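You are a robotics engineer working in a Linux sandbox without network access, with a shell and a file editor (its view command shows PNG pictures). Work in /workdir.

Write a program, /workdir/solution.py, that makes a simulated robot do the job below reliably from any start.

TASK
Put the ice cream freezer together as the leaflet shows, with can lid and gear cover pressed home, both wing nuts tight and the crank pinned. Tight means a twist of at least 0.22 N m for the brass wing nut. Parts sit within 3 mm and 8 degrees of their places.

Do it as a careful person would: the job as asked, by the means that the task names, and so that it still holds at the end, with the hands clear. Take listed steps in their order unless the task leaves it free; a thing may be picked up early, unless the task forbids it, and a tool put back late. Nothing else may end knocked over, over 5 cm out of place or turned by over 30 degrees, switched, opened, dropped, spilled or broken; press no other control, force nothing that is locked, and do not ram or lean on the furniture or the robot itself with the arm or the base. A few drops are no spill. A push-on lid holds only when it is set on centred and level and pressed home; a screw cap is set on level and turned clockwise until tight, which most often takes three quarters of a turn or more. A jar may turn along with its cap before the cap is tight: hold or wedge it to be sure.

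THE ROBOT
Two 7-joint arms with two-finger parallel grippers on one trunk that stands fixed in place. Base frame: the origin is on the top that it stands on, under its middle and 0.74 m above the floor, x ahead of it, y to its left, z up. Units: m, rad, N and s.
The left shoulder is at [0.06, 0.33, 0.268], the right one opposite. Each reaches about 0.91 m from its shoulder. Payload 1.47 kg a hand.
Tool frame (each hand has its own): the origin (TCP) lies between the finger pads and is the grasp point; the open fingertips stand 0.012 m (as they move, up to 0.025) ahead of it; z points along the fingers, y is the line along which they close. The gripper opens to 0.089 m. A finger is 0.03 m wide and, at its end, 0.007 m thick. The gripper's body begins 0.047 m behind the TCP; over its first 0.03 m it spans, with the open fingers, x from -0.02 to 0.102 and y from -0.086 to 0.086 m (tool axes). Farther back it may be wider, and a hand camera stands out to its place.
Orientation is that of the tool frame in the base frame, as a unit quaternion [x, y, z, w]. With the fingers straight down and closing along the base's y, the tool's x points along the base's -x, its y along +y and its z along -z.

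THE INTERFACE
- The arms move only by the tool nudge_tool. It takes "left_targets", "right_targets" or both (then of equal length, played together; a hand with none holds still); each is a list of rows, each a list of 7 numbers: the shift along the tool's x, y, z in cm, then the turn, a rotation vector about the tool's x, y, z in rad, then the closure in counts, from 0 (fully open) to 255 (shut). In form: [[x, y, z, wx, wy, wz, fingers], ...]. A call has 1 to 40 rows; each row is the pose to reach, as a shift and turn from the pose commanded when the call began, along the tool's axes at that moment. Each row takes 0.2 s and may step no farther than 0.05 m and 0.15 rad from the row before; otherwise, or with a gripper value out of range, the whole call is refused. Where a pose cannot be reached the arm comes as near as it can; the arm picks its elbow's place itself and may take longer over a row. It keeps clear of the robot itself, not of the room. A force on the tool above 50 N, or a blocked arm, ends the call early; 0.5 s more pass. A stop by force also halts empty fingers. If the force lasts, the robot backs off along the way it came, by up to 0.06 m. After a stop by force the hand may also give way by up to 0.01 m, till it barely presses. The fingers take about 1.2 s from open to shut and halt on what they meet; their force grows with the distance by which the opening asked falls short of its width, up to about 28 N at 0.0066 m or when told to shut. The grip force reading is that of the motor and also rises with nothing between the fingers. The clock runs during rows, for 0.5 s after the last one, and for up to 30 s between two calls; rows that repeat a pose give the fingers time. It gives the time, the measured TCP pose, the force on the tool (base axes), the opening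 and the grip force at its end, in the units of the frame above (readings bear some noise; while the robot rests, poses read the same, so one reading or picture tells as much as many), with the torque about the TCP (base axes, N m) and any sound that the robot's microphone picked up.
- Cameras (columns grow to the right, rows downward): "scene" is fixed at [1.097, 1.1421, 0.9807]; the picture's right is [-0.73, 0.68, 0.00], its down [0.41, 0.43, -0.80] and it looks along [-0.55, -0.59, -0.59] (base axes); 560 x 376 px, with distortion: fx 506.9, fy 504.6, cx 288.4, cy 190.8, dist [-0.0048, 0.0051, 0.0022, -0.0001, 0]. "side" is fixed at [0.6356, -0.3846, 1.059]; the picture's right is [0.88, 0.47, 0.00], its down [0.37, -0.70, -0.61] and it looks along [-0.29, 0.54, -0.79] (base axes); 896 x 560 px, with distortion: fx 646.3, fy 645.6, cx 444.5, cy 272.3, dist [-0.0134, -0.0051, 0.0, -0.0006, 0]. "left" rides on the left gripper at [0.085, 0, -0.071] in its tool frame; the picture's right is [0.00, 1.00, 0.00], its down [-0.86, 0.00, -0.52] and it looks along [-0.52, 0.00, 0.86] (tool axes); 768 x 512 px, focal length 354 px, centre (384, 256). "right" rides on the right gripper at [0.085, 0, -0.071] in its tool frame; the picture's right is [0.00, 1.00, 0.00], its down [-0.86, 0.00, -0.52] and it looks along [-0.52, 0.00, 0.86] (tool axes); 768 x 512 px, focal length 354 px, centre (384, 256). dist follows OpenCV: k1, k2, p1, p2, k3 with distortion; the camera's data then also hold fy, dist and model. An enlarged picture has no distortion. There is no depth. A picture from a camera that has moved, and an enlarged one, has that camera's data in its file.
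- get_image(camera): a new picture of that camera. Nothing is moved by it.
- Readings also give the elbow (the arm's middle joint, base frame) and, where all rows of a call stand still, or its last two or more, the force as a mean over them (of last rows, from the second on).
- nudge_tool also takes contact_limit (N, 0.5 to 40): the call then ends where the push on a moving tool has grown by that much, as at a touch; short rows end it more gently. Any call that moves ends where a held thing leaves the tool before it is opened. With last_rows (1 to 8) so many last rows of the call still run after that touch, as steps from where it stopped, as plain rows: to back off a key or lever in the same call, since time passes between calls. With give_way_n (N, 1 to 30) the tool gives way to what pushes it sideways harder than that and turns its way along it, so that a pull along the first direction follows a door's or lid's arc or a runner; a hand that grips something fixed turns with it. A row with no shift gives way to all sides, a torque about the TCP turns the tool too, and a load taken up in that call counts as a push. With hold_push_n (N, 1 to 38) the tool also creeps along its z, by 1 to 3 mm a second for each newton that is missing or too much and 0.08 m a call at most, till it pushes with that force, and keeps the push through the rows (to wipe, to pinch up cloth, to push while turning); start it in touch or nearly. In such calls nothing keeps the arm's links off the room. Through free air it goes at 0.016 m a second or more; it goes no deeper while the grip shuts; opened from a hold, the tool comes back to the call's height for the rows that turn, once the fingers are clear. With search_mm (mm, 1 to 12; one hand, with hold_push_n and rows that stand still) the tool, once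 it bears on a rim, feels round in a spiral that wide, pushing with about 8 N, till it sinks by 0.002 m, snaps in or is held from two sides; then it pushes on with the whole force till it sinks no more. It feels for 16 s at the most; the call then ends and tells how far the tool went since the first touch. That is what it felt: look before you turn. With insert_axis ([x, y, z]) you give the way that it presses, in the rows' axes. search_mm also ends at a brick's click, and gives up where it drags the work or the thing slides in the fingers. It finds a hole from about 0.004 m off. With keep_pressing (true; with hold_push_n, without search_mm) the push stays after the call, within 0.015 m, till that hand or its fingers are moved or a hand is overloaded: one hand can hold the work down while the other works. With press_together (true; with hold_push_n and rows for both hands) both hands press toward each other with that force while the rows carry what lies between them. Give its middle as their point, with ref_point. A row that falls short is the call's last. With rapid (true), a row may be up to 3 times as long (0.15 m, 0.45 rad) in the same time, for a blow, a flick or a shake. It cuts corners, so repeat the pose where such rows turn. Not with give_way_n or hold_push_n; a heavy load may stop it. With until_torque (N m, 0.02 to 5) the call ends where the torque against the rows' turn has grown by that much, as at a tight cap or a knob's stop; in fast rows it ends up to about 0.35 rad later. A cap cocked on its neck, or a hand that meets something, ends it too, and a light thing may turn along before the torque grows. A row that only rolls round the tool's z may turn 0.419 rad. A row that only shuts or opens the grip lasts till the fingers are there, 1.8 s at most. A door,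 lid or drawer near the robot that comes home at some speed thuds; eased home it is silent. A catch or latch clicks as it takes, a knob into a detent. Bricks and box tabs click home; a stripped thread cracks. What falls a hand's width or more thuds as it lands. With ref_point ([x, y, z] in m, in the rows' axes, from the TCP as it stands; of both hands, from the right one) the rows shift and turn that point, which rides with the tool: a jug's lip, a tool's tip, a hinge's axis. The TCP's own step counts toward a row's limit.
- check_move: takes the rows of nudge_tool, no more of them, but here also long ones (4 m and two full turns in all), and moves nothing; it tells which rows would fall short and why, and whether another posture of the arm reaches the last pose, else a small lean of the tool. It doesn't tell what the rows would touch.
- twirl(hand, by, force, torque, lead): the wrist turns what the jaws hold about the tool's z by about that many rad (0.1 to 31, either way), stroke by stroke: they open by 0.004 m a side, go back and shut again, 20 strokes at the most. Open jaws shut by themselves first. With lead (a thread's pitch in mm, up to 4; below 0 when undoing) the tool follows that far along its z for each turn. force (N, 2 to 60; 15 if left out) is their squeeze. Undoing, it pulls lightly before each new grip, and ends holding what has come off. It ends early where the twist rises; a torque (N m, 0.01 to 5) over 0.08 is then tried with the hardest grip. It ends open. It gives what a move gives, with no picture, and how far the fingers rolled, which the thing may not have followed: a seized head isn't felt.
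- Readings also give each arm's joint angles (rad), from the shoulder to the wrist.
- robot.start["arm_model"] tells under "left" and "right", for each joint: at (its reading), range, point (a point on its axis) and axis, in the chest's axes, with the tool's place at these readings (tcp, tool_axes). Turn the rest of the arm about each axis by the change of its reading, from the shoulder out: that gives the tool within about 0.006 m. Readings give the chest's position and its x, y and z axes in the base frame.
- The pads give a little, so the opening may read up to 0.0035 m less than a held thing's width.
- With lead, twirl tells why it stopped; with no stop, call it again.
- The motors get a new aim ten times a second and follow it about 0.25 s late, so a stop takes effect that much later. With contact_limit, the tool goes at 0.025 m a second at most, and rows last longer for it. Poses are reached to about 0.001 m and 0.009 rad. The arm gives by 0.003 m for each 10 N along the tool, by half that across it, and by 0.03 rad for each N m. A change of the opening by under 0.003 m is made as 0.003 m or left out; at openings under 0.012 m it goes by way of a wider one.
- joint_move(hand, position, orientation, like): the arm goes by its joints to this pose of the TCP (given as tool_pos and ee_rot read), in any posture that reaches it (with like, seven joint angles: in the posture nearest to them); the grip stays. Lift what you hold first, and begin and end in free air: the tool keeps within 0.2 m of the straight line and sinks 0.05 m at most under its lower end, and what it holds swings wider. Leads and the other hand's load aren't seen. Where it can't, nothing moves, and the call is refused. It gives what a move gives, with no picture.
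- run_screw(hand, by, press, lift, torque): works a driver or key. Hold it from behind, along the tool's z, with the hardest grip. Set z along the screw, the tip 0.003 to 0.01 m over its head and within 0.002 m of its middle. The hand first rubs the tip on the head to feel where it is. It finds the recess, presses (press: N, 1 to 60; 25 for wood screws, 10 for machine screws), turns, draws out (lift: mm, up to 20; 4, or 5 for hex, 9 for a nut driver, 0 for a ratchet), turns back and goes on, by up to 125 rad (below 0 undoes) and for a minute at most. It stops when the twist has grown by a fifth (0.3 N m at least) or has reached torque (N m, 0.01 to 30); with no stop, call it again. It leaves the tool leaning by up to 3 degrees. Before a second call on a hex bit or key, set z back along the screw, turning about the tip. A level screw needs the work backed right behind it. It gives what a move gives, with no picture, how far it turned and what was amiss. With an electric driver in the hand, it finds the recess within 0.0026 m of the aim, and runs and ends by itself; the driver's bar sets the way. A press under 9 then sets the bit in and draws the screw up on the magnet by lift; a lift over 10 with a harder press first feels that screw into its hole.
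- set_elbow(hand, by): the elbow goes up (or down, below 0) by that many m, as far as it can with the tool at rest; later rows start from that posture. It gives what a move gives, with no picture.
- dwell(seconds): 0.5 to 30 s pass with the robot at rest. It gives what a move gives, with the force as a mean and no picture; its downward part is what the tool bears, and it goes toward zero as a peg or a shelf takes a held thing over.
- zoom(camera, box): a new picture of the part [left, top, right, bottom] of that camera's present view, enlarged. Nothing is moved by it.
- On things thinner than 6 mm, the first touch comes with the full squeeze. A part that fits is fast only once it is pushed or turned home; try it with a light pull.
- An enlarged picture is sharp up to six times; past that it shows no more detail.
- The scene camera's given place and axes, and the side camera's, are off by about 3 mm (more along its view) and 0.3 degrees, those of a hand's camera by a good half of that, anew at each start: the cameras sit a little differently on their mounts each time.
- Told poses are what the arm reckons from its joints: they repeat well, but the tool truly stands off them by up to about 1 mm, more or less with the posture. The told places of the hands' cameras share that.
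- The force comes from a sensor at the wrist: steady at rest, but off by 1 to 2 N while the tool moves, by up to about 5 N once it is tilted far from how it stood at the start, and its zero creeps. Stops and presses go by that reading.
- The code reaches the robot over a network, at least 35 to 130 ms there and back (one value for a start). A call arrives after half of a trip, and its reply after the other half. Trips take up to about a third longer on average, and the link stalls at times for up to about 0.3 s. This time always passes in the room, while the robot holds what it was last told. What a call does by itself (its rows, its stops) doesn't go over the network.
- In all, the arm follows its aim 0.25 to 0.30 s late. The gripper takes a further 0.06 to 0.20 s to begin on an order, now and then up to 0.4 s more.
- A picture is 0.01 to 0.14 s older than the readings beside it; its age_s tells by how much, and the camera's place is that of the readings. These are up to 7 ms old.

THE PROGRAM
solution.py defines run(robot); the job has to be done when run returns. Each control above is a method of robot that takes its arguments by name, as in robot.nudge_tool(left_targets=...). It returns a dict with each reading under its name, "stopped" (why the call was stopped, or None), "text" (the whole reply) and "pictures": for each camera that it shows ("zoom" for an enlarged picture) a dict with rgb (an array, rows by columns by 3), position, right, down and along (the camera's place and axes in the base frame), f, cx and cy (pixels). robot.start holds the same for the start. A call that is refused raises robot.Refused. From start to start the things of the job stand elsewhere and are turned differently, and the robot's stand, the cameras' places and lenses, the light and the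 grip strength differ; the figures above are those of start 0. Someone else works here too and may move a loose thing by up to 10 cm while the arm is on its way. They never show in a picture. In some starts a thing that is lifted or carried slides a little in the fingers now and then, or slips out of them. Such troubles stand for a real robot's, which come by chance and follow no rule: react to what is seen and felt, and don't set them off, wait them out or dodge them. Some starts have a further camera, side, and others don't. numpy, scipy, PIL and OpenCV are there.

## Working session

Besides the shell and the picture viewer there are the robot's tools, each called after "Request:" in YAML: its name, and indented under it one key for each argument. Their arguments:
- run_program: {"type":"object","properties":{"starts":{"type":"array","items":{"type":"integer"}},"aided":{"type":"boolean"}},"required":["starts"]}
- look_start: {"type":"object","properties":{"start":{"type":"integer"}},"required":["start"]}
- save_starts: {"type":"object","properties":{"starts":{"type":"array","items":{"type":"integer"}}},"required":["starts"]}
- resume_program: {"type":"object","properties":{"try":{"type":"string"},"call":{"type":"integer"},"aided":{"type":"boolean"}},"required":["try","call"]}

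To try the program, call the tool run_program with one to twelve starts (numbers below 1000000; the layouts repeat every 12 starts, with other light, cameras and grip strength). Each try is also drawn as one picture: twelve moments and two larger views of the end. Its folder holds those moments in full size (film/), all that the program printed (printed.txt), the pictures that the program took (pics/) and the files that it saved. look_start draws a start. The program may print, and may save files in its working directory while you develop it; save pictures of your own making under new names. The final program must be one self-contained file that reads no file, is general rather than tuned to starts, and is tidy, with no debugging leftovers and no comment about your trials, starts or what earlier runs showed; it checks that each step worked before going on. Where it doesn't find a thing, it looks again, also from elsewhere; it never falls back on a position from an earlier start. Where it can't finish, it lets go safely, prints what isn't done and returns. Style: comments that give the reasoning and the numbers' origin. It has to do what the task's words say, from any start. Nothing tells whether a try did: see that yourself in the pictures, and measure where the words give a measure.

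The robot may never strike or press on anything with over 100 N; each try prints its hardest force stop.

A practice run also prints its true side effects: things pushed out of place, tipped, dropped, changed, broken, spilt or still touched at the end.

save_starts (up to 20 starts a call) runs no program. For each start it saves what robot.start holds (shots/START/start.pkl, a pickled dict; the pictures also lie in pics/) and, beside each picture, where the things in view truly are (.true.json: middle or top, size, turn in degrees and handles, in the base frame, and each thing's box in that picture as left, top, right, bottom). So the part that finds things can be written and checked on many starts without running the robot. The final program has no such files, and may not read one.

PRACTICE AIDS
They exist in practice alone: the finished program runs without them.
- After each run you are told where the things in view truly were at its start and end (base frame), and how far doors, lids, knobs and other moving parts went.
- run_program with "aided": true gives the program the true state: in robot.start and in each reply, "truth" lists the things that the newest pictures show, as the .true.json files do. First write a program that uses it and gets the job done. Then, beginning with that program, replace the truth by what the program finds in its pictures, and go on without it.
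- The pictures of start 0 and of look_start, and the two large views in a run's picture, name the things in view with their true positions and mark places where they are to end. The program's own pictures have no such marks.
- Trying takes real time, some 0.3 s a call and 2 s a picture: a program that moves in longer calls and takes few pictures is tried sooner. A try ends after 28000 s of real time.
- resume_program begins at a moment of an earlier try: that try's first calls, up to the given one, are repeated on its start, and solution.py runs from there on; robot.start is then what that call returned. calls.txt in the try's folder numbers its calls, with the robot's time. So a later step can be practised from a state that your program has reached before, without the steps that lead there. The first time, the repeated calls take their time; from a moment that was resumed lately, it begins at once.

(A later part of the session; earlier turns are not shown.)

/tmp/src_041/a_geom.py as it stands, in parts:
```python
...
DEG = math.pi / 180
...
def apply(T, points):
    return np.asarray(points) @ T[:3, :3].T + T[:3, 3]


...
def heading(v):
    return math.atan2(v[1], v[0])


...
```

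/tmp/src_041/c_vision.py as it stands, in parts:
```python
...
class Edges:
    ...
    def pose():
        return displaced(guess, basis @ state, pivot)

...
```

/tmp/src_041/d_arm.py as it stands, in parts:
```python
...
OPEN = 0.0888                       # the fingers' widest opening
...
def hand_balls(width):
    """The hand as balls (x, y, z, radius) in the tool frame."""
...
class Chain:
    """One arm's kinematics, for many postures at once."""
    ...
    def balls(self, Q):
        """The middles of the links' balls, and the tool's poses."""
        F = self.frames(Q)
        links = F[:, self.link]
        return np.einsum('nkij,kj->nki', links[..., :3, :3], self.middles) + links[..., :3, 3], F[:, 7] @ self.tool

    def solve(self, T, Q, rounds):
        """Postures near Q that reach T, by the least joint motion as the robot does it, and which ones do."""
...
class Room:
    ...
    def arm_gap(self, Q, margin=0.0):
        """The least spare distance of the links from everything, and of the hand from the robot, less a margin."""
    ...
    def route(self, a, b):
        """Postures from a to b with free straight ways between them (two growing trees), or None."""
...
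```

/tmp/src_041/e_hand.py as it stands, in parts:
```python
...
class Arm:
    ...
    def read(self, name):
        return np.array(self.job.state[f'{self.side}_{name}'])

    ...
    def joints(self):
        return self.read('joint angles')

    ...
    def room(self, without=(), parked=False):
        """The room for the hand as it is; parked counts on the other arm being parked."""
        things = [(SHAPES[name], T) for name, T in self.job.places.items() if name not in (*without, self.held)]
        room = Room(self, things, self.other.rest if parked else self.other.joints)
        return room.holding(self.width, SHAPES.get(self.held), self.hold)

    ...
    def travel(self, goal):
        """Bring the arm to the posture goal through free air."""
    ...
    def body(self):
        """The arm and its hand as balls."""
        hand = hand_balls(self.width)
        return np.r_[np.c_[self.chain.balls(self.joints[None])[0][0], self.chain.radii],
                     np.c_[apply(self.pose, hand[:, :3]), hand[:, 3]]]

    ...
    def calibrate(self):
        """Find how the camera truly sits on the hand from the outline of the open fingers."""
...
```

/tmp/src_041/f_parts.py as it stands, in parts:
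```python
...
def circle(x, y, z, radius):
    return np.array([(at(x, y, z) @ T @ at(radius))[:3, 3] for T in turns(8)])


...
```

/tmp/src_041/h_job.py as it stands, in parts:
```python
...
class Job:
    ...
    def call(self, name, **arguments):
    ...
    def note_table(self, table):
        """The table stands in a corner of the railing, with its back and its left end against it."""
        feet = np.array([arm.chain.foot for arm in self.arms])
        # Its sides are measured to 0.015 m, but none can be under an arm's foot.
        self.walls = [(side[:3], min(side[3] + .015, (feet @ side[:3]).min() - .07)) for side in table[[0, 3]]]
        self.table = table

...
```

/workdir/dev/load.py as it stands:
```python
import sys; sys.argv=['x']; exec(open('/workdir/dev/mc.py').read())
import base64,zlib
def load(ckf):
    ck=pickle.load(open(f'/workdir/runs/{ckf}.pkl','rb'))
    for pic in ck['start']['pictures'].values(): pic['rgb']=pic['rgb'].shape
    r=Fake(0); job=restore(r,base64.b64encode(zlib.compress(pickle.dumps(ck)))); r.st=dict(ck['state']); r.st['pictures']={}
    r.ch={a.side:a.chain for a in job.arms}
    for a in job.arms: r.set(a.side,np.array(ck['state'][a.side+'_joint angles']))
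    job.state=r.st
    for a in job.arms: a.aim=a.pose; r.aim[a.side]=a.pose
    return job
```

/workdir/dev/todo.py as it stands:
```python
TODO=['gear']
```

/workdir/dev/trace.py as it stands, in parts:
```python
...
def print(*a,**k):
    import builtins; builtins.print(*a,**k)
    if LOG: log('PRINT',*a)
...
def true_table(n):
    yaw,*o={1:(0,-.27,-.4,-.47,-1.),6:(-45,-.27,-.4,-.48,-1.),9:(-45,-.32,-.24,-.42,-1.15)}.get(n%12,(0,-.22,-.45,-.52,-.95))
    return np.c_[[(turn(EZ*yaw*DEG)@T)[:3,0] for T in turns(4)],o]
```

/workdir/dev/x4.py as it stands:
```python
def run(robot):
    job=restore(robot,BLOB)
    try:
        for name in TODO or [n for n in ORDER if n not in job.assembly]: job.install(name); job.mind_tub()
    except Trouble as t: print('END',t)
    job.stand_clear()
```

```bash
cd /workdir && for r in 78 81 82 87; do echo "== $r"; grep -B4 -A3 -E "leant on|above 50|force stop|over 50" runs/041_start$r/log.txt | sed -E 's/ +/ /g' | cut -c1-260 | head -24; done; grep -h "stopped" runs/041_start87/log.txt | grep -v "changed by as much\|torque" | sed -E 's/ +/ /g'| cut -c1-300
```

```text
== 78
524 t=935.5 travel l [ 397.4 -160.6 71.8] F [-0.3 1.1 -0.1] M [-0.05 -0.04 0.15] w=47.7 
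525 t=936.3 travel l [ 397.6 -160.9 72.1] F [ 0. 0.8 -0.2] M [-0.05 0. 0.11] w=47.7 
 fit#132 rate nut n=1 q=[0.76] d= [ 0.04 -0.05 -0.45] r= [ 0.16 0.57 -0.15]
 fit#133 rate nut n=1 q=[0.77] d= [-0.02 -0.04 -0.74] r= [ 0.11 0.57 -0.13]
527 t=939.0 lay l [ 410.5 -161. 50.2] F [ 0. 0.7 -0.2] M [-0.04 -0.01 0.09] w=47.7 {'contact_limit': 8} the left forearm leant on something, up to 47 N | stopped in row 7 (left hand): the arm was blocked (forearm on something outside); the commanded pose is no
528 t=940.2 jaws l [ 410.5 -161. 50.2] F [-0.4 0.7 0.1] M [-0.04 -0.05 0.13] w=59.2 
529 t=941.6 release l [ 425.9 -152. 59.3] F [-0.3 0.8 0.1] M [-0.06 -0.03 0.13] w=59.2 
530 t=942.6 release l [ 462.2 -129.1 83.6] F [-0.3 0.9 -0.1] M [-0.07 -0.02 0.13] w=59.2 
== 81
282 t=546.7 travel l [449.2 -20.3 231.3] F [ 0.2 0.4 -0.2] M [-0.06 0.02 -0.08] w=46.9 
283 t=547.6 travel l [449.5 -20.1 231.6] F [ 0.3 0.4 -0.3] M [-0.07 0.02 -0.09] w=46.9 
284 t=550.9 travel l [337.3 -19.8 251.7] F [0.1 0.7 0.2] M [-0.02 0.03 -0.07] w=46.9 
285 t=551.9 travel l [337.3 -20.2 251.8] F [0.2 0.5 0.2] M [-0.01 0.03 -0.08] w=46.9 
286 t=554.1 travel l [340.8 -36.3 187.2] F [0. 0.7 0.1] M [-0.02 0.01 -0.06] w=46.9 the left forearm leant on something, up to 18 N | stopped in row 8 (left hand): the arm was blocked; the commanded pose is now the measured one
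PRINT the left arm was stopped on its way; trying again
287 t=560.9 travel l [310.2 -61.9 90.9] F [-0.1 0.6 0.4] M [-0.03 0.01 -0.05] w=46.9 
288 t=562.0 travel l [310.1 -61.9 90.8] F [-0.2 0.4 0.3] M [-0.03 -0.01 -0.02] w=46.9 
== 82
257 t=473.9 travel l [265.9 237.3 356.9] F [0.5 0.2 0. ] M [0. 0.09 0.01] w=18.1 
258 t=474.8 travel l [266.6 237.4 357.1] F [0.2 0.1 0.1] M [0.01 0.06 0.01] w=18.1 
259 t=476.2 travel l [222.7 222.9 311.9] F [0.4 0. 0.2] M [0.03 0.08 0.01] w=18.1 
260 t=477.1 travel l [222.7 222.8 312.3] F [0.1 0. 0.3] M [0.01 0.03 0. ] w=18.1 
261 t=478.5 travel l [179.9 216.1 266.4] F [0.4 0.3 0.4] M [-0.04 0.05 0. ] w=18.1 the left upper arm leant on something, up to 45 N
262 t=479.3 travel l [180.3 217. 266.7] F [0. 0.3 0.2] M [-0.04 0. 0.01] w=18.1 the left upper arm leant on something, up to 55 N | stopped (left hand): the arm was blocked (upper arm on something outside); the commanded pose is now the measured one
 JOINTS [ 0.389 -1.206 0.202 2.717 0.188 1.628 2.562] asked [ 0.627 -1.189 0.075 2.726 0.068 1.603 2.746]
PRINT the left arm was stopped on its way: stopped (left hand): the arm was blocked (upper arm on something outside); the commanded pose is now the measured one; trying again
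263 t=482.9 travel l [174.9 216.5 313. ] F [0.3 0. 0.6] M [0.02 0.04 0. ] w=18.1 the left upper arm leant on something, up to 7 N
264 t=483.8 travel l [174.9 216.5 313.3] F [0.4 0.1 0.3] M [-0.02 0.06 0.01] w=18.1 
265 t=485.2 travel l [180.1 216.5 327.9] F [0.4 0. 0.4] M [0.01 0.05 0.01] w=18.1 
266 t=486.0 travel l [179.9 216.2 327.5] F [0.5 0.1 0.2] M [-0.01 0.08 0. ] w=18.1 
== 87
586 t=1047.1 insert l [292.4 237. 252.7] F [ 0.9 1.3 -1.5] M [0.1 0.05 0.01] w=18.4 {'contact_limit': 5} stopped in row 28 (left hand): the force on the tool passed its limit at 50 N (the readings are from after the stop); the commanded pose is now the measured one
```

```bash
cd /workdir && sed -n '/^939 /,$p' runs/041_start85/log.txt | sed -E 's/ +/ /g' | sed -n 3,14p | cut -c1-620; ls runs/041_start82/film runs/041_start78/film runs/041_start81/film | tr '\n' ' '; grep -E "^ *(261|262) " runs/041_start82/calls.txt | cut -c1-300; ls runs/041_start82/ck_02* runs/041_start78/ck_05* runs/041_start81/ck_02*
```

```text
942 t=1571.8 close_in l [150.3 544.7 32. ] F [-1.1 0.2 -0.7] M [-0.04 -0.2 0.06] w=39.1 {'contact_limit': 6} 
943 t=1573.2 jaws l [150.3 544.6 32. ] F [-1.4 0.1 -0.7] M [-0.03 -0.24 0.03] w=23.6 
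944 t=1574.8 lift l [150.5 544.5 71.4] F [-1.1 0. -1. ] M [-0.04 -0.24 0.07] w=0.0 stopped in row 5 (left hand): the held thing left the tool; the commanded pose is now the measured one
PRINT the crank is not where it was; trying again
945 t=1577.1 travel l [151.2 543.4 132. ] F [-1.2 0.3 -1.5] M [-0.08 -0.3 0.05] w=0.0 
REFUSED joint_move the robot refuses a call: it found no way there; nothing moved {'hand': 'left', 'position': [0.1352399504758679, 0.3912639470408621, 0.09329372445751816], 'like': [-0.009806409384417514, 0.012312103183073075, -1.1318317218685146, 2.7237255594723786, 0.18858717019985582, 1.4777222654781208, 1.174996655989439], 'orientation': [0.29093991005615955, 0.8093476254750954, -0.5062866240369422, 0.06312086973113228]}
PRINT the robot refuses a call: it found no way there; nothing moved; trying again
REFUSED joint_move the robot refuses a call: it found no way there; nothing moved {'hand': 'left', 'position': [0.13384367219982485, 0.3893340484555958, 0.09380753816340726], 'like': [-0.01464826893132476, 0.0229196781380005, -1.127084680476369, 2.7246333031434835, 0.19308732370994242, 1.4848148112294477, 1.1719977600238232], 'orientation': [0.2875196751602722, 0.8076292837879744, -0.5111479712876225, 0.06160460869450362]}
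PRINT the robot refuses a call: it found no way there; nothing moved; trying again
REFUSED joint_move the robot refuses a call: it found no way there; nothing moved {'hand': 'left', 'position': [0.13384367219982485, 0.3893340484555958, 0.09380753816340726], 'like': [-0.01464826893132476, 0.0229196781380005, -1.127084680476369, 2.7246333031434835, 0.19308732370994242, 1.4848148112294477, 1.1719977600238232], 'orientation': [0.2875196751602722, 0.8076292837879744, -0.5111479712876225, 0.06160460869450362]}
PRINT the robot refuses a call: it found no way there; nothing moved; trying again
REFUSED joint_move the robot refuses a call: it found no way there; nothing moved {'hand': 'left', 'position': [0.13384367219982485, 0.3893340484555958, 0.09380753816340726], 'like': [-0.01464826893132476, 0.0229196781380005, -1.127084680476369, 2.7246333031434835, 0.19308732370994242, 1.4848148112294477, 1.1719977600238232], 'orientation': [0.2875196751602722, 0.8076292837879744, -0.5111479712876225, 0.06160460869450362]}
runs/041_start78/film: 00_0s.png 01_83s.png 02_129s.png 03_190s.png 04_270s.png 05_386s.png 06_500s.png 07_688s.png 08_943s.png 09_1164s.png 10_1367s.png 11_1584s.png  runs/041_start81/film: 00_0s.png 01_88s.png 02_115s.png 03_178s.png 04_258s.png 05_326s.png 06_474s.png 07_591s.png 08_816s.png 09_1119s.png 10_1241s.png 11_1432s.png  runs/041_start82/film: 00_0s.png 01_61s.png 02_113s.png 03_168s.png 04_241s.png 05_299s.png 06_440s.png 07_543s.png 08_744s.png 09_1016s.png 10_1127s.png 11_1255s.png 261 478.5 s nudge_tool
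262 479.3 s joint_move
runs/041_start78/ck_0533_nut2.pkl
runs/041_start78/ck_0569_nut2.pkl
runs/041_start78/ck_0594_nut2.pkl
runs/041_start81/ck_0201_frame.pkl
runs/041_start81/ck_0239_nut1.pkl
runs/041_start81/ck_0265_nut1.pkl
runs/041_start82/ck_0208_nut1.pkl
runs/041_start82/ck_0236_nut1.pkl
```

View /workdir/runs/041_start82/film.png

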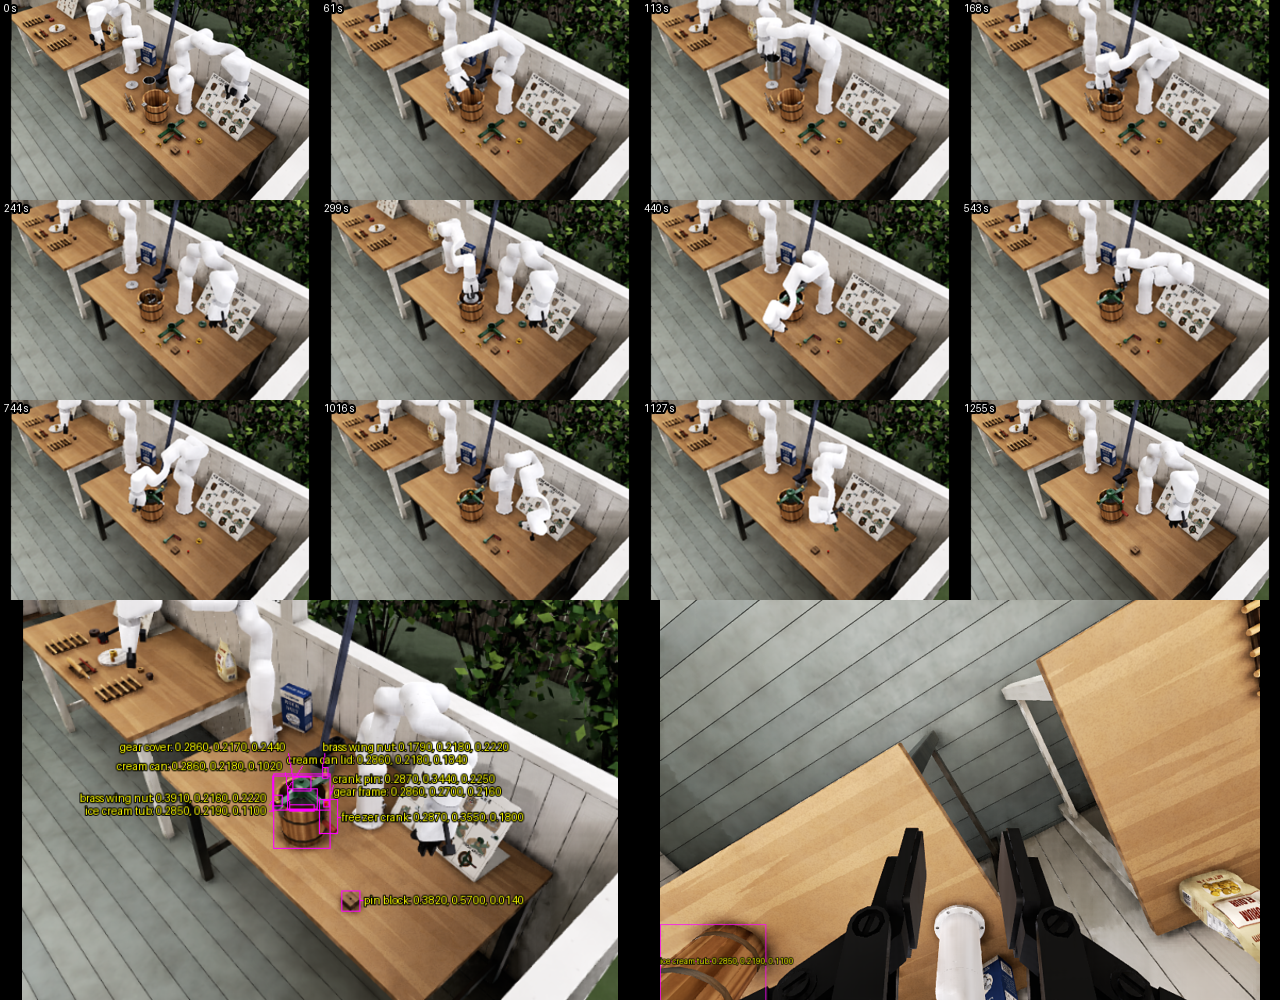

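```bash
cd /workdir && cat > /tmp/t82.py <<'E'
exec(open('/workdir/dev/load.py').read())
job=load('041_start82/ck_0236_nut1'); arm=job.left
say('walls',job.walls, 'leaflet',job.places['leaflet'][:3,3], heading(job.places['leaflet'][:3,0])/DEG)
for q in ([0.389,-1.206,0.202,2.717,0.188,1.628,2.562],[0.627,-1.189,0.075,2.726,0.068,1.603,2.746]):
    q=np.array(q); m,t=arm.chain.balls(q[None]); m=m[0]; r=arm.chain.radii; room=arm.room()
    say(q,'gap',room.arm_gap(q[None]))
    for k in range(len(m)):
        if arm.chain.link[k] in(2,3,4): say(arm.chain.link[k],(m[k]*1e3).round(),'xmin %.0f zmin %.0f near %.0f'%((m[k,0]-r[k])*1e3,(m[k,2]-r[k])*1e3,1e3*(room.tree.query(m[k])[0]-r[k])))
E
timeout 100 python3 /tmp/t82.py; sed -n '/^24[5-9] /,/^275 /p' runs/041_start82/log.txt | grep -v "fit#" | sed -E 's/ +/ /g' | cut -c1-150 | head -50
```

```text
walls [(array([1., 0., 0.]), np.float64(-0.22499999999999998)), (array([-0., -1.,  0.]), np.float64(-0.9349999999999999))] leaflet [-0.004  0.581  0.004] -4.01681587398953
[ 0.389 -1.206  0.202  2.717  0.188  1.628  2.562] gap [-0.015]
2 [ 35. 259. 267.] xmin -14 zmin 218 near 98
2 [  7. 271. 278.] xmin -42 zmin 229 near 130
2 [-20. 282. 289.] xmin -69 zmin 240 near 120
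2 [-48. 293. 301.] xmin -97 zmin 252 near 98
2 [ 28. 238. 266.] xmin -19 zmin 219 near 103
2 [  0. 250. 277.] xmin -47 zmin 230 near 134
2 [-28. 261. 289.] xmin -75 zmin 242 near 129
2 [-56. 273. 301.] xmin -103 zmin 254 near 108
2 [-54. 328. 308.] xmin -104 zmin 258 near 78
2 [-41. 371. 310.] xmin -91 zmin 260 near 78
2 [-80. 387. 326.] xmin -126 zmin 280 near 56
3 [-115.  402.  340.] xmin -162 zmin 293 near 41
3 [-153.  399.  363.] xmin -200 zmin 316 near 51
3 [-191.  396.  386.] xmin -238 zmin 339 near 76
3 [-193.  391.  414.] xmin -240 zmin 367 near 103
4 [-155.  470.  432.] xmin -202 zmin 385 near 120
4 [-144.  451.  470.] xmin -191 zmin 423 near 158
4 [-134.  432.  508.] xmin -181 zmin 461 near 197
4 [-111.  410.  508.] xmin -158 zmin 461 near 200
4 [-71. 367. 507.] xmin -118 zmin 460 near 210
4 [-31. 325. 506.] xmin -78 zmin 459 near 232
[ 0.627 -1.189  0.075  2.726  0.068  1.603  2.746] gap [0.014]
2 [ 19. 267. 266.] xmin -30 zmin 217 near 114
2 [ -5. 285. 278.] xmin -54 zmin 229 near 124
2 [-29. 302. 290.] xmin -78 zmin 241 near 102
2 [-53. 319. 302.] xmin -102 zmin 253 near 81
2 [  8. 248. 266.] xmin -39 zmin 219 near 123
2 [-17. 266. 278.] xmin -64 zmin 231 near 128
2 [-41. 284. 290.] xmin -88 zmin 243 near 106
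2 [-66. 302. 302.] xmin -113 zmin 255 near 83
2 [-51. 355. 310.] xmin -101 zmin 260 near 73
2 [-28. 394. 312.] xmin -78 zmin 262 near 89
2 [-62. 418. 328.] xmin -108 zmin 282 near 70
3 [-92. 440. 343.] xmin -139 zmin 296 near 55
3 [-128.  446.  369.] xmin -175 zmin 322 near 61
3 [-164.  453.  394.] xmin -211 zmin 347 near 82
3 [-164.  451.  423.] xmin -211 zmin 376 near 111
4 [-111.  523.  430.] xmin -158 zmin 383 near 124
4 [-101.  505.  469.] xmin -148 zmin 422 near 164
4 [-91. 488. 508.] xmin -138 zmin 461 near 204
4 [-73. 462. 508.] xmin -120 zmin 461 near 209
4 [-42. 412. 508.] xmin -89 zmin 461 near 224
4 [-10. 363. 509.] xmin -57 zmin 462 near 240
245 t=449.3 jaws l [434.4 296.6 27.6] F [0.5 0.2 0.4] M [-0.02 0.05 0.01] w=18.1 
246 t=450.9 lift l [434.4 296.8 67.8] F [0.3 0.2 0. ] M [-0.02 0.04 0. ] w=18.1 
248 t=463.4 travel l [428.8 362.6 485.1] F [0. 0.3 0. ] M [0.01 0.05 0.01] w=18.1 
249 t=464.4 travel l [428.9 362.4 485.4] F [0.4 0.3 0.2] M [0. 0.11 0.02] w=18.1 
250 t=465.6 travel l [397.5 367.5 527.7] F [0.2 0.5 0.2] M [-0.01 0.09 0. ] w=18.1 
251 t=466.7 travel l [377.5 332.6 494.1] F [ 0.2 0.3 -0.1] M [0.01 0.08 0.01] w=18.1 
252 t=467.7 travel l [377.7 332.6 494.2] F [0.1 0.4 0. ] M [-0.01 0.07 0.01] w=18.1 
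253 t=469.1 travel l [345.6 291.9 448.4] F [ 0.1 0.4 -0.1] M [-0.01 0.06 0. ] w=18.1 
254 t=470.0 travel l [345.8 292.3 448.2] F [0.4 0.2 0.1] M [0.01 0.1 0.02] w=18.1 
255 t=471.4 travel l [307.5 259.9 402.4] F [0.2 0.2 0.2] M [0.01 0.06 0.01] w=18.1 
256 t=472.4 travel l [307.7 260.2 402.8] F [0.2 0. 0.1] M [0.04 0.06 0.01] w=18.1 
257 t=473.9 travel l [265.9 237.3 356.9] F [0.5 0.2 0. ] M [0. 0.09 0.01] w=18.1 
258 t=474.8 travel l [266.6 237.4 357.1] F [0.2 0.1 0.1] M [0.01 0.06 0.01] w=18.1 
259 t=476.2 travel l [222.7 222.9 311.9] F [0.4 0. 0.2] M [0.03 0.08 0.01] w=18.1 
260 t=477.1 travel l [222.7 222.8 312.3] F [0.1 0. 0.3] M [0.01 0.03 0. ] w=18.1 
261 t=478.5 travel l [179.9 216.1 266.4] F [0.4 0.3 0.4] M [-0.04 0.05 0. ] w=18.1 the left upper arm leant on something, up to 45 N
262 t=479.3 travel l [180.3 217. 266.7] F [0. 0.3 0.2] M [-0.04 0. 0.01] w=18.1 the left upper arm leant on something, up to 55 N | stopped (left hand
 JOINTS [ 0.389 -1.206 0.202 2.717 0.188 1.628 2.562] asked [ 0.627 -1.189 0.075 2.726 0.068 1.603 2.746]
PRINT the left arm was stopped on its way: stopped (left hand): the arm was blocked (upper arm on something outside); the commanded pose is now the me
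263 t=482.9 travel l [174.9 216.5 313. ] F [0.3 0. 0.6] M [0.02 0.04 0. ] w=18.1 the left upper arm leant on something, up to 7 N
264 t=483.8 travel l [174.9 216.5 313.3] F [0.4 0.1 0.3] M [-0.02 0.06 0.01] w=18.1 
265 t=485.2 travel l [180.1 216.5 327.9] F [0.4 0. 0.4] M [0.01 0.05 0.01] w=18.1 
266 t=486.0 travel l [179.9 216.2 327.5] F [0.5 0.1 0.2] M [-0.01 0.08 0. ] w=18.1 
267 t=487.4 travel l [180.5 216.7 267.5] F [0.1 0.2 0.5] M [-0.03 0.02 0.01] w=18.1 
268 t=488.3 travel l [180.3 216.9 267.9] F [0.2 0. 0.3] M [0. 0.03 0.01] w=18.1 
270 t=490.0 sight l [140.1 176.6 267.6] F [0.4 0.3 0.5] M [-0.03 0.06 0.01] w=18.1 
273 t=492.9 sight l [220.8 137.1 267.8] F [0.3 0. 0.5] M [0. 0.04 0.01] w=18.1 
276 t=495.7 sight l [179.6 217. 267.1] F [0.4 0. 0.4] M [0. 0.06 0. ] w=18.1 
277 t=496.9 insert l [179.9 216.8 258.8] F [ 0.3 -0.1 -0.1] M [0.01 0.05 0. ] w=18.1 {'contact_limit': 10} 
279 t=498.3 insert l [180.2 217. 251.8] F [0.1 0.1 0.5] M [0. 0.02 0. ] w=18.1 
280 t=500.8 insert l [179.7 217. 245.5] F [ 0.4 -0.1 0.7] M [0.03 0.08 0. ] w=18.1 {'contact_limit': 5} stopped in row 10 (left hand): the force on th
SHORT nut 1 7.965 lean [0. 0. 0.]
281 t=504.4 stroke l [179.5 216.2 244.6] F [-0.7 0.8 3.5] M [0.04 0.04 0.05] w=18.1 {'hold_push_n': 3, 'until_torque': 0.1} 
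282 t=505.7 jaws l [179.4 216.3 243.7] F [0.4 0.1 0.6] M [0. 0.06 0.01] w=55.9 
285 t=509.3 screw l [179.4 216.6 243.7] F [ 0.1 -0.1 0.2] M [0.02 0.02 0.01] w=55.9 
286 t=510.3 screw l [179.3 216.6 244.6] F [0.4 0. 0.6] M [0. 0.05 0.01] w=55.9 
287 t=511.8 jaws l [179.5 216.5 244.7] F [ 1.6 -0.5 0.6] M [0. 0.03 0.01] w=18.1 
288 t=514.6 stroke l [179.7 216.9 244.1] F [-0.3 0.4 3. ] M [0.07 0.08 0.04] w=18.1 {'hold_push_n': 3, 'until_torque': 0.1} 
289 t=516.0 jaws l [179.3 217. 242.8] F [0.3 0. 0.5] M [0.01 0.05 0.01] w=55.9 
292 t=519.5 screw l [179.2 216.8 243.2] F [0.4 0. 0.5] M [0. 0.06 0. ] w=55.9 
293 t=520.5 screw l [179.4 216.8 244.3] F [0.1 0. 0.7] M [0.01 0.02 0.01] w=55.9 
294 t=522.0 jaws l [179.6 216.7 244.3] F [ 0.9 -0.4 0.7] M [0.01 0.04 0.02] w=18.1 
295 t=524.4 stroke l [179.4 216.9 243.6] F [-0.2 0.2 0.8] M [-0.03 0.08 0.04] w=18.1 {'hold_push_n': 3, 'until_torque': 0.1} 
296 t=525.8 jaws l [179.4 216.9 243.5] F [0.2 0.2 0.4] M [-0.03 0.02 0. ] w=55.9 
299 t=529.4 screw l [179.2 216.9 243.1] F [ 0.3 -0.1 0.7] M [0.01 0.05 0.01] w=55.9 
300 t=530.3 screw l [179. 216.9 243.1] F [0.3 0.1 0.5] M [-0.01 0.04 0. ] w=55.9 
301 t=532.1 jaws l [179.4 216.8 243.2] F [ 2.2 -0.7 0.6] M [-0.02 0.03 0. ] w=18.1 
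302 t=535.4 stroke l [179.6 217.4 242.7] F [-0.4 0.9 3.9] M [0.05 0.11 0.04] w=18.1 {'hold_push_n': 3, 'until_torque': 0.1} 
303 t=536.7 jaws l [179.5 217.1 241.5] F [0.1 0.2 0.7] M [-0.02 0.01 0. ] w=55.9 
306 t=540.3 screw l [178.9 216.8 242.1] F [0.3 0.3 0.6] M [-0.04 0.04 0.01] w=55.9 
```

```bash
cd /workdir && cat > /tmp/t78.py <<'E'
exec(open('/workdir/dev/load.py').read())
job=load('041_start78/ck_0533_nut2'); arm=job.left
T=arm.pose.copy(); say('now',T[:3,3],arm.joints); T[:3,3]=(.4105,-.161,.0502)
q=arm.chain.solve(T,arm.joints[None],20)[0][0]
m,t=arm.chain.balls(q[None]); m=m[0]; r=arm.chain.radii; room=arm.room()
say(q.round(2),'gap',room.arm_gap(q[None]),'z',T[:3,2].round(2))
for n,P in job.places.items(): say(n,(P[:3,3]*1e3).round())
for k in range(len(m)):
    if arm.chain.link[k]>=3:
        d,i=room.tree.query(m[k]); say(arm.chain.link[k],(m[k]*1e3).round(),'zmin %.0f near %.0f'%((m[k,2]-r[k])*1e3,1e3*(d-r[k])),(room.tree.data[i]*1e3).round())
E
timeout 100 python3 /tmp/t78.py
```

```text
now [ 0.499 -0.105  0.108] [ 0.426  1.215  0.094  0.735  0.784  1.808 -2.211]
[ 0.56  1.05  0.1   1.2   0.85  1.5  -2.34] gap [0.012] z [-0.75 -0.45 -0.49]
tub [386.  37.  -0.]
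can [387.  37.  24.]
leaflet [391. 471.   1.]
frame [388.  37. 201.]
dasher [388.  38.  28.]
crank [609. 196.  13.]
cover [628. 380.   0.]
gear [701. 126.   0.]
nut 1 [320. 120. 210.]
pin [672. 307.  -0.]
block [672. 206.  -0.]
lid [387.  38. 170.]
3 [207. 238. 368.] zmin 321 near 150 [300. 127. 234.]
3 [233. 203. 379.] zmin 332 near 129 [300. 127. 234.]
3 [258. 168. 389.] zmin 342 near 118 [300. 127. 234.]
3 [275. 154. 371.] zmin 324 near 94 [300. 127. 234.]
4 [327. 227. 364.] zmin 317 near 119 [300. 127. 234.]
4 [358. 201. 382.] zmin 335 near 124 [340. 117. 234.]
4 [388. 176. 400.] zmin 353 near 135 [340. 117. 234.]
4 [401. 153. 382.] zmin 335 near 117 [340. 117. 234.]
4 [423. 109. 350.] zmin 303 near 75 [442.  86. 232.]
4 [445.  66. 317.] zmin 270 near 39 [436.  74. 232.]
5 [463.  51. 299.] zmin 255 near 31 [443.  76. 231.]
5 [491.  20. 279.] zmin 235 near 43 [444.  74. 228.]
5 [518. -11. 259.] zmin 215 near 30 [472. -45. 211.]
5 [546. -41. 239.] zmin 195 near 34 [472. -45. 211.]
6 [544.  -3. 206.] zmin 160 near 24 [478.  11. 189.]
6 [572. -26. 190.] zmin 144 near 54 [478.  11. 189.]
6 [599. -48. 174.] zmin 128 near 83 [471. -46. 191.]
6 [568. -67. 153.] zmin 111 near 63 [471. -46. 191.]
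6 [551. -50. 174.] zmin 132 near 39 [471. -46. 191.]
```

View /workdir/runs/041_start78/film/08_943s.png

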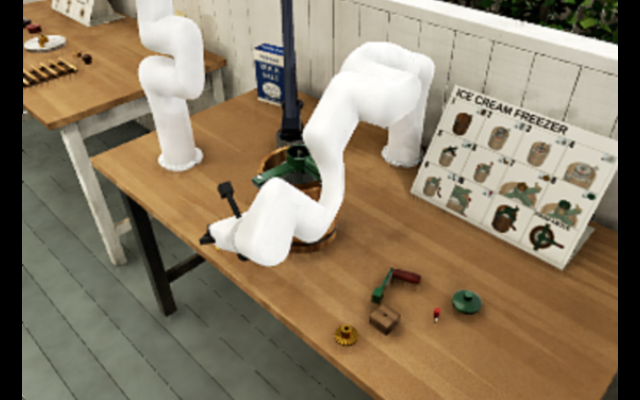

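```bash
cd /workdir && cat > /tmp/t78b.py <<'E'
exec(open('/workdir/dev/load.py').read())
import json
job=load('041_start78/ck_0533_nut2'); arm=job.left
im=cv2.imread('/workdir/runs/041_start78/film/08_943s.png'); say(im.shape)
import glob; say(glob.glob('/workdir/runs/041_start78/pics/000_*.json'))
j=json.load(open('/workdir/runs/041_start78/pics/000_scene.json')); say(j)
h,w=cv2.imread('/workdir/runs/041_start78/pics/000_scene.png').shape[:2]; s=im.shape[0]/h; x0=(im.shape[1]-w*s)/2
K=3; im=cv2.resize(im,None,fx=K,fy=K,interpolation=cv2.INTER_CUBIC)
R=np.array([j['right'],j['down'],j['along']])
for b,l in zip(arm.body(),list(arm.chain.link)+[7]*999):
    if l>6: break
    p=R@(b[:3]-j['position']); u=(j['cx']+j['f']*p[0]/p[2])*s+x0; v=(j['cy']+j['f']*p[1]/p[2])*s
    cv2.circle(im,(int(u*K),int(v*K)),int(b[3]/p[2]*j['f']*s*K),[(0,0,0),(0,0,0),(255,0,0),(0,160,0),(0,0,255),(255,0,255),(0,160,255)][l],1,cv2.LINE_AA)
cv2.imwrite('/tmp/m.png',im[60:900,500:1400])
E
timeout 100 python3 /tmp/t78b.py; ls dev
```

```text
(400, 640, 3)
['/workdir/runs/041_start78/pics/000_left.json', '/workdir/runs/041_start78/pics/000_scene.json', '/workdir/runs/041_start78/pics/000_side.json', '/workdir/runs/041_start78/pics/000_right.json']
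{'position': [1.2929, 0.0833, 0.8166], 'right': [0.0245, 0.9997, 0.0], 'down': [0.6288, -0.0154, -0.7774], 'along': [-0.7771, 0.0191, -0.629], 'f': 463.8, 'cx': 288.4, 'cy': 190.8, 'fy': 461.8, 'dist': [-0.0048, 0.0051, 0.0022, -0.0001, 0], 'model': 'radial', 'age_s': 0.044}
ba.py
common.py
det.py
detview.py
ed.py
f1.py
f2.py
fake.py
feas.py
kin.py
layouts.py
lint.py
load.py
map.py
mc.py
mont.py
off.py
ov.py
photo.py
shapes0.py
sv.py
todo.py
trace.py
viz.py
why.py
x4.py
x5.py
x6.py
```

View /tmp/m.png

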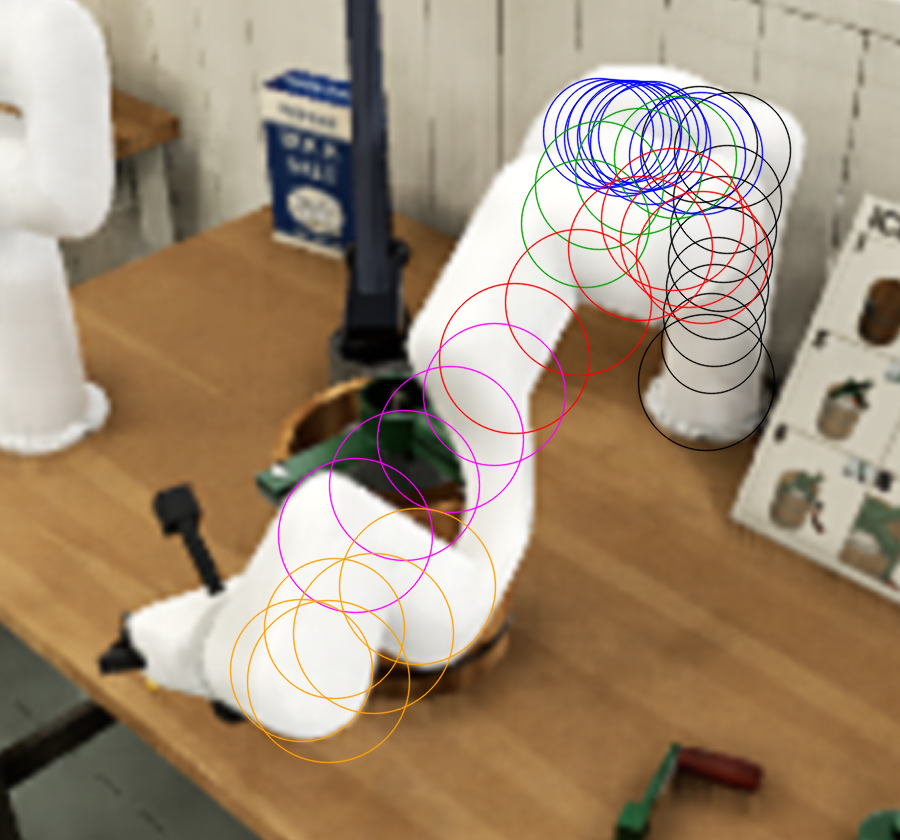

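```bash
cd /workdir && cat go.sh res.sh build.py; cat dev/photo.py | head -30
```

```text
#!/bin/bash
# go.sh dev/x.py [ck]
cd /workdir; python3 build.py dev/layouts.py dev/common.py dev/trace.py "$@" && python3 -m py_compile solution.py
#!/bin/bash
# res.sh ck 'list of names' [extra dev file]
cd /workdir; echo "TODO=$2" > dev/todo.py; ./go.sh dev/todo.py ${3:-dev/x4.py} $1
import sys,glob,pickle,base64,zlib
# build.py -> the final program;  build.py dev/x.py ... [ck.pkl] -> with development code (and a checkpoint) appended
parts=sorted(glob.glob('/workdir/src/*.py'))
s=''.join(open(p).read() for p in parts)
for p in sys.argv[1:]:
    if p.endswith('.pkl'):
        ck=pickle.load(open(p,'rb'))
        for pic in ck['start']['pictures'].values(): pic['rgb']=pic['rgb'] if isinstance(pic['rgb'],tuple) else pic['rgb'].shape
        s+='\nBLOB=%r\n'%base64.b64encode(zlib.compress(pickle.dumps(ck))).decode(); print('resume at call',ck['calls'])
    else: s+='\n\n'+open(p).read()
open('/workdir/solution.py','w').write(s)
def aim_at(arm,point,dist,yaw,lean):
    C=pointing(yaw,lean)@arm.mount; C[:3,3]=point-C[:3,2]*dist
    return C@inv(arm.mount)
def run(robot,s=None):
    job=Job(robot); aid(job,s); real=s is None
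    for arm in job.arms:
        if real:
            ok=arm.calibrate(); d=inv(MOUNT)@arm.mount; print(arm.side,ok,d[:3,3]*1000,rotvec(d)*1000)
    todo=[('crank',None,.15),('pin',None,.11),('cover',None,.12),('gear',None,.12),('frame',None,.2),('nut 1',None,.11),('lid',None,.15),('dasher',None,.2),('can',(0,0,.14),.17),('tub',(0,0,.15),.26)]
    home={a.side:a.joints for a in job.arms}; last=None
    for name,pt,dist in todo:
        T=job.places[name]; S=SHAPES[name]; p=apply(T,S.middle if pt is None else pt); n=0
        arm=job.left if p[1]>.1 else job.right
        if last and last is not arm: last.travel(home[last.side])
        last=arm
        for yaw,lean in ((0,-31),(0,25),(72,5),(144,25),(216,5),(288,25)):
            t=time.time(); room=arm.room()
            for dy,dl,dd in((0,0,1),(20,0,1),(-20,0,1),(0,0,1.3),(0,-20,1),(30,-20,1.3),(-30,-20,1.3),(180,0,1.2)):
                G=aim_at(arm,p,dist*dd,(yaw+dy)*DEG,(lean+dl)*DEG)
                r=room.hand_gap(G[None])[0]>.012 and room.postures([G],arm.joints)
                if r: break
            if not r: print(name,yaw,'none'); continue
            try: arm.travel(r[1])
            except Trouble as e: print(name,yaw,e); continue
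            if not real: print(name,yaw,'cost %.2f'%r[0],r[1],'t %.2f'%(time.time()-t)); continue
            key=name.replace(' ','')
            pts=apply(T,S.faces.reshape(-1,3))
            save_view(arm.picture(pts),f'{key}_{n}',arm)
            for k,(c,rim) in enumerate({'frame':[((0,0,.02),.035),((0,.12,.02),.02),((.105,0,.008),.02),((-.105,0,.008),.02)],'tub':[((.105,0,.205),.025),((-.105,0,.205),.025),((0,.088,.19),.025)],'crank':[((0,0,0),.02)],'dasher':[((0,0,.01),.03),((0,0,.195),.02)]}.get(name,[])):
                c=apply(T,c); v=View(robot.start['pictures'][arm.side],arm.pose@arm.mount)
```

```bash
cd /workdir && cat > dev/x7.py <<'E'
def run(robot):
    job=Job(robot); job.note_table(true_table(0)); rng=np.random.default_rng(1); out=[]
    for a in job.arms: a.calibrate()
    def shoot(tag):
        job.call('dwell',seconds=.5)
        pics={c:job.call('get_image',camera=c)['pictures'][c] for c in('side','scene')}
        out.append(dict(tag=tag,pics=pics,q={a.side:a.joints for a in job.arms}))
    shoot('start')
    for arm,count in((job.left,36),(job.right,24)):
        ch=arm.chain; home=arm.joints; n=0
        while n<count:
            toward=rng.uniform(-.9,.9) if arm is job.left else rng.uniform(-.2,1.)
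            q=np.array([ch.mirror*toward,rng.uniform(-.3,.9),rng.uniform(-1.5,1.5),rng.uniform(.6,2.4),rng.uniform(-3,3),rng.uniform(-1.4,2.4),rng.uniform(-2,2)])
            if (q<ch.low+.2).any() or (q>ch.high-.2).any(): continue
            m,t=ch.balls(q[None]); b=m[0][ch.link>=3]; hand=apply(t[0],hand_balls(OPEN)[:,:3]); room=arm.room()
            if b[:,2].min()<.36 or hand[:,2].min()<.33 or b[:,2].max()>.62 or hand[:,2].max()>.7 or b[ch.link[ch.link>=3]>=4][:,0].min()<.1 or room.arm_gap(q[None])[0]<.039: continue
            if abs(b[-1,1])>.55: continue
            way=room.route(arm.joints,q)
            if not way or len(way)>2: continue
            mm,tt=ch.balls(np.linspace(arm.joints,q,20))
            if mm[:,ch.link>=3,2].min()<.34 or tt[:,2,3].min()<.31: continue
            try: arm.travel(q)
            except Trouble as e: print(e); continue
            shoot(arm.side); n+=1
        try: arm.travel(home)
        except Trouble as e: print(e)
    pickle.dump(dict(start={k:v for k,v in robot.start.items() if k!='pictures'},shots=out),open('arms.pkl','wb'))
E
./go.sh dev/x7.py
```

```text
(no output)
```

Request:
run_program:
  starts: [0]

```text
start 0: the program ran to its end; ended at 455 s after 340 calls; force stops 0; side effects: none; picture: runs/042_start0/film.png
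truly, at the start (base frame, m): ice cream tub middle [0.242, 0.261, 0.11], turned 90.0 degrees; cream can middle [0.042, 0.171, 0.078], turned 103.0 degrees; ice cream dasher middle [0.411, 0.138, 0.032], turned -89.0 degrees; gear frame middle [0.265, 0.463, 0.016], turned 90.0 degrees; bevel gear middle [0.39, 0.649, 0.013], turned -170.0 degrees; freezer crank middle [0.381, 0.489, 0.013], turned 78.0 degrees; crank pin middle [0.186, 0.603, 0.02], turned 10.0 degrees; cream can lid middle [0.333, -0.172, 0.014], turned 166.0 degrees; brass wing nut middle [0.321, 0.106, 0.009], turned -39.0 degrees; brass wing nut middle [0.48, 0.41, 0.009], turned -79.0 degrees; gear cover middle [0.186, 0.696, 0.018], turned 83.0 degrees; pin block middle [0.382, 0.57, 0.014], turned 90.0 degrees
truly, at the end (base frame, m): ice cream tub middle [0.242, 0.263, 0.11], turned 92.0 degrees; cream can middle [0.042, 0.171, 0.078], turned 103.0 degrees; ice cream dasher middle [0.411, 0.138, 0.032], turned -89.0 degrees; gear frame middle [0.265, 0.463, 0.016], turned 90.0 degrees; bevel gear middle [0.39, 0.649, 0.013], turned -170.0 degrees; freezer crank middle [0.381, 0.489, 0.013], turned 78.0 degrees; crank pin middle [0.186, 0.603, 0.02], turned 10.0 degrees; cream can lid middle [0.333, -0.172, 0.014], turned 166.0 degrees; brass wing nut middle [0.321, 0.106, 0.009], turned -39.0 degrees; brass wing nut middle [0.48, 0.41, 0.009], turned -79.0 degrees; gear cover middle [0.186, 0.696, 0.018], turned 83.0 degrees; pin block middle [0.382, 0.57, 0.014], turned 90.0 degrees
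the robot refuses a call: it found no way there; nothing moved
the left arm was stopped on its way: stopped (left hand): the arm was blocked; the commanded pose is now the measured one
the left arm was stopped on its way: stopped (left hand): the arm was blocked (upper arm on something outside); the commanded pose is now the measured one
the left arm was stopped on its way: stopped (left hand): the arm was blocked (upper arm on something outside); the commanded pose is now the measured one
the left arm was stopped on its way: stopped (left hand): the arm was blocked (upper arm on something outside); the commanded pose is now the measured one
the left arm was stopped on its way: stopped (left hand): the arm was blocked (upper arm on something outside); the commanded pose is now the measured one
the left arm was stopped on its way: stopped (left hand): the arm was blocked (upper arm on something outside); the commanded pose is now the measured one
the left arm was stopped on its way: stopped (left hand): the arm was blocked (upper arm on something outside); the commanded pose is now the measured one
the robot refuses a call: it found no way there; nothing moved
```

```bash
cd /workdir && cat > dev/arms.py <<'E'
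exec(open('/workdir/dev/load.py').read())
D=pickle.load(open('/workdir/runs/042_start0/arms.pkl','rb')); shots=D['shots']
CH={s:Chain(D['start'],s) for s in('left','right')}
def proj(pic,P):
    R=np.array([pic['right'],pic['down'],pic['along']]); p=(P-np.array(pic['position']))@R.T
    x,y=p[...,0]/p[...,2],p[...,1]/p[...,2]; k=pic.get('dist') or [0]*5; r=x*x+y*y; g=1+k[0]*r+k[1]*r*r
    return np.stack([pic['cx']-.5+pic['f']*(x*g+2*k[2]*x*y+k[3]*(r+2*x*x)),pic['cy']-.5+pic.get('fy',pic['f'])*(y*g+k[2]*(r+2*y*y)+2*k[3]*x*y)],-1),p[...,2]
COL=[(0,0,0),(0,0,0),(255,0,0),(0,160,0),(0,0,255),(255,0,255),(0,160,255)]
def over(s,cam,side,size=460,CH=CH):
    pic=s['pics'][cam]; ch=CH[side]; m=ch.balls(s['q'][side][None])[0][0]; uv,z=proj(pic,m); rad=ch.radii/z*pic['f']; k=ch.link>=2
    lo,hi=(uv[k]-rad[k,None]).min(0)-25,(uv[k]+rad[k,None]).max(0)+25; c=(lo+hi)/2; sc=size/(hi-lo).max()
    M=np.array([[sc,0,size/2-sc*c[0]],[0,sc,size/2-sc*c[1]]]); im=cv2.warpAffine(np.ascontiguousarray(pic['rgb'][...,2::-1]),M,(size,size),flags=cv2.INTER_CUBIC)
    for l in range(2,7):
        mask=np.zeros((size,size),np.uint8)
        for p,r in zip(uv[ch.link==l],rad[ch.link==l]): cv2.circle(mask,tuple(((p-c)*sc+size/2).round().astype(int).tolist()),int(round(r*sc)),255,-1)
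        cv2.drawContours(im,cv2.findContours(mask,cv2.RETR_EXTERNAL,cv2.CHAIN_APPROX_NONE)[0],-1,COL[l],1)
    return im
def sheet(items,cols=4,**k):
    ims=[over(shots[i],cam,shots[i]['tag'],**k) for i,cam in items]
    cv2.imwrite('/tmp/m.png',np.vstack([np.hstack(ims[i:i+cols]) for i in range(0,len(ims),cols)]))
E
cat > /tmp/a1.py <<'E'
exec(open('/workdir/dev/arms.py').read())
sheet([(i,'side') for i in (2,5,9,14,20,26)]+[(i,'side') for i in (38,42,46)]+[(i,'scene') for i in (50,54,58)],size=400)
E
timeout 100 python3 /tmp/a1.py
```

```text
Traceback (most recent call last):
  File "/tmp/a1.py", line 2, in <module>
    sheet([(i,'side') for i in (2,5,9,14,20,26)]+[(i,'side') for i in (38,42,46)]+[(i,'scene') for i in (50,54,58)],size=400)
    ~~~~~^^^^^^^^^^^^^^^^^^^^^^^^^^^^^^^^^^^^^^^^^^^^^^^^^^^^^^^^^^^^^^^^^^^^^^^^^^^^^^^^^^^^^^^^^^^^^^^^^^^^^^^^^^^^^^^^^^^^
  File "<string>", line 19, in sheet
  File "<string>", line 10, in over
  File "<string>", line 6, in proj
ValueError: The truth value of an array with more than one element is ambiguous. Use a.any() or a.all()
```

View /tmp/m.png

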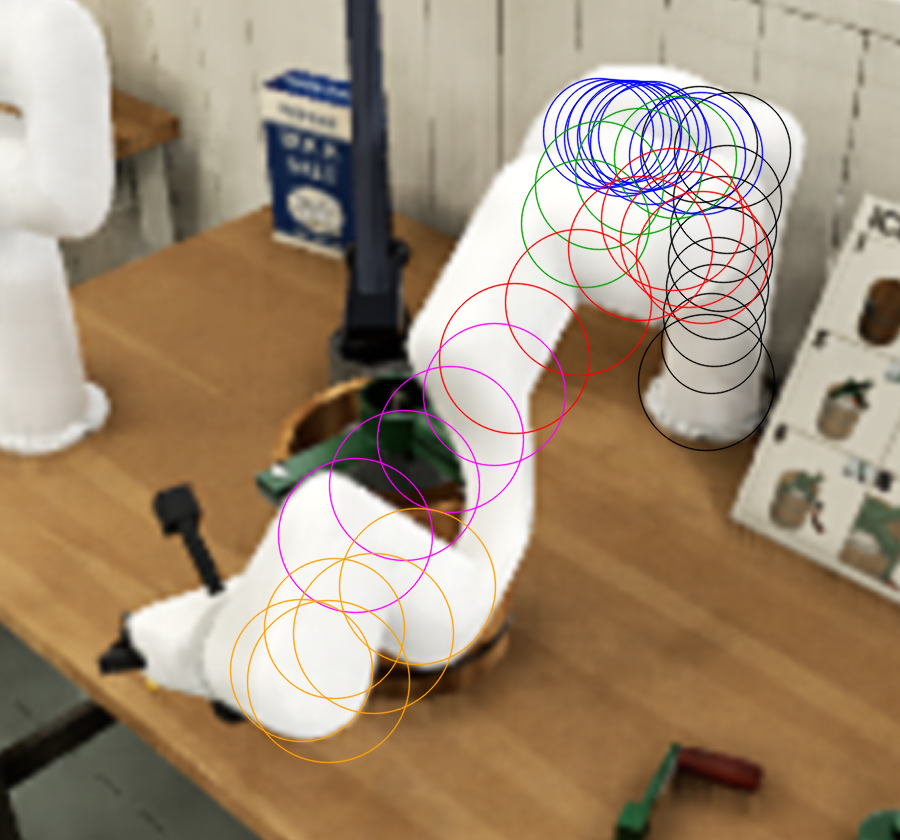

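```bash
cd /workdir && sed -i "s/k=pic.get('dist') or \[0\]\*5/k=pic.get('dist',[0]*5)/" dev/arms.py && timeout 100 python3 /tmp/a1.py
```

```text
(no output)
```

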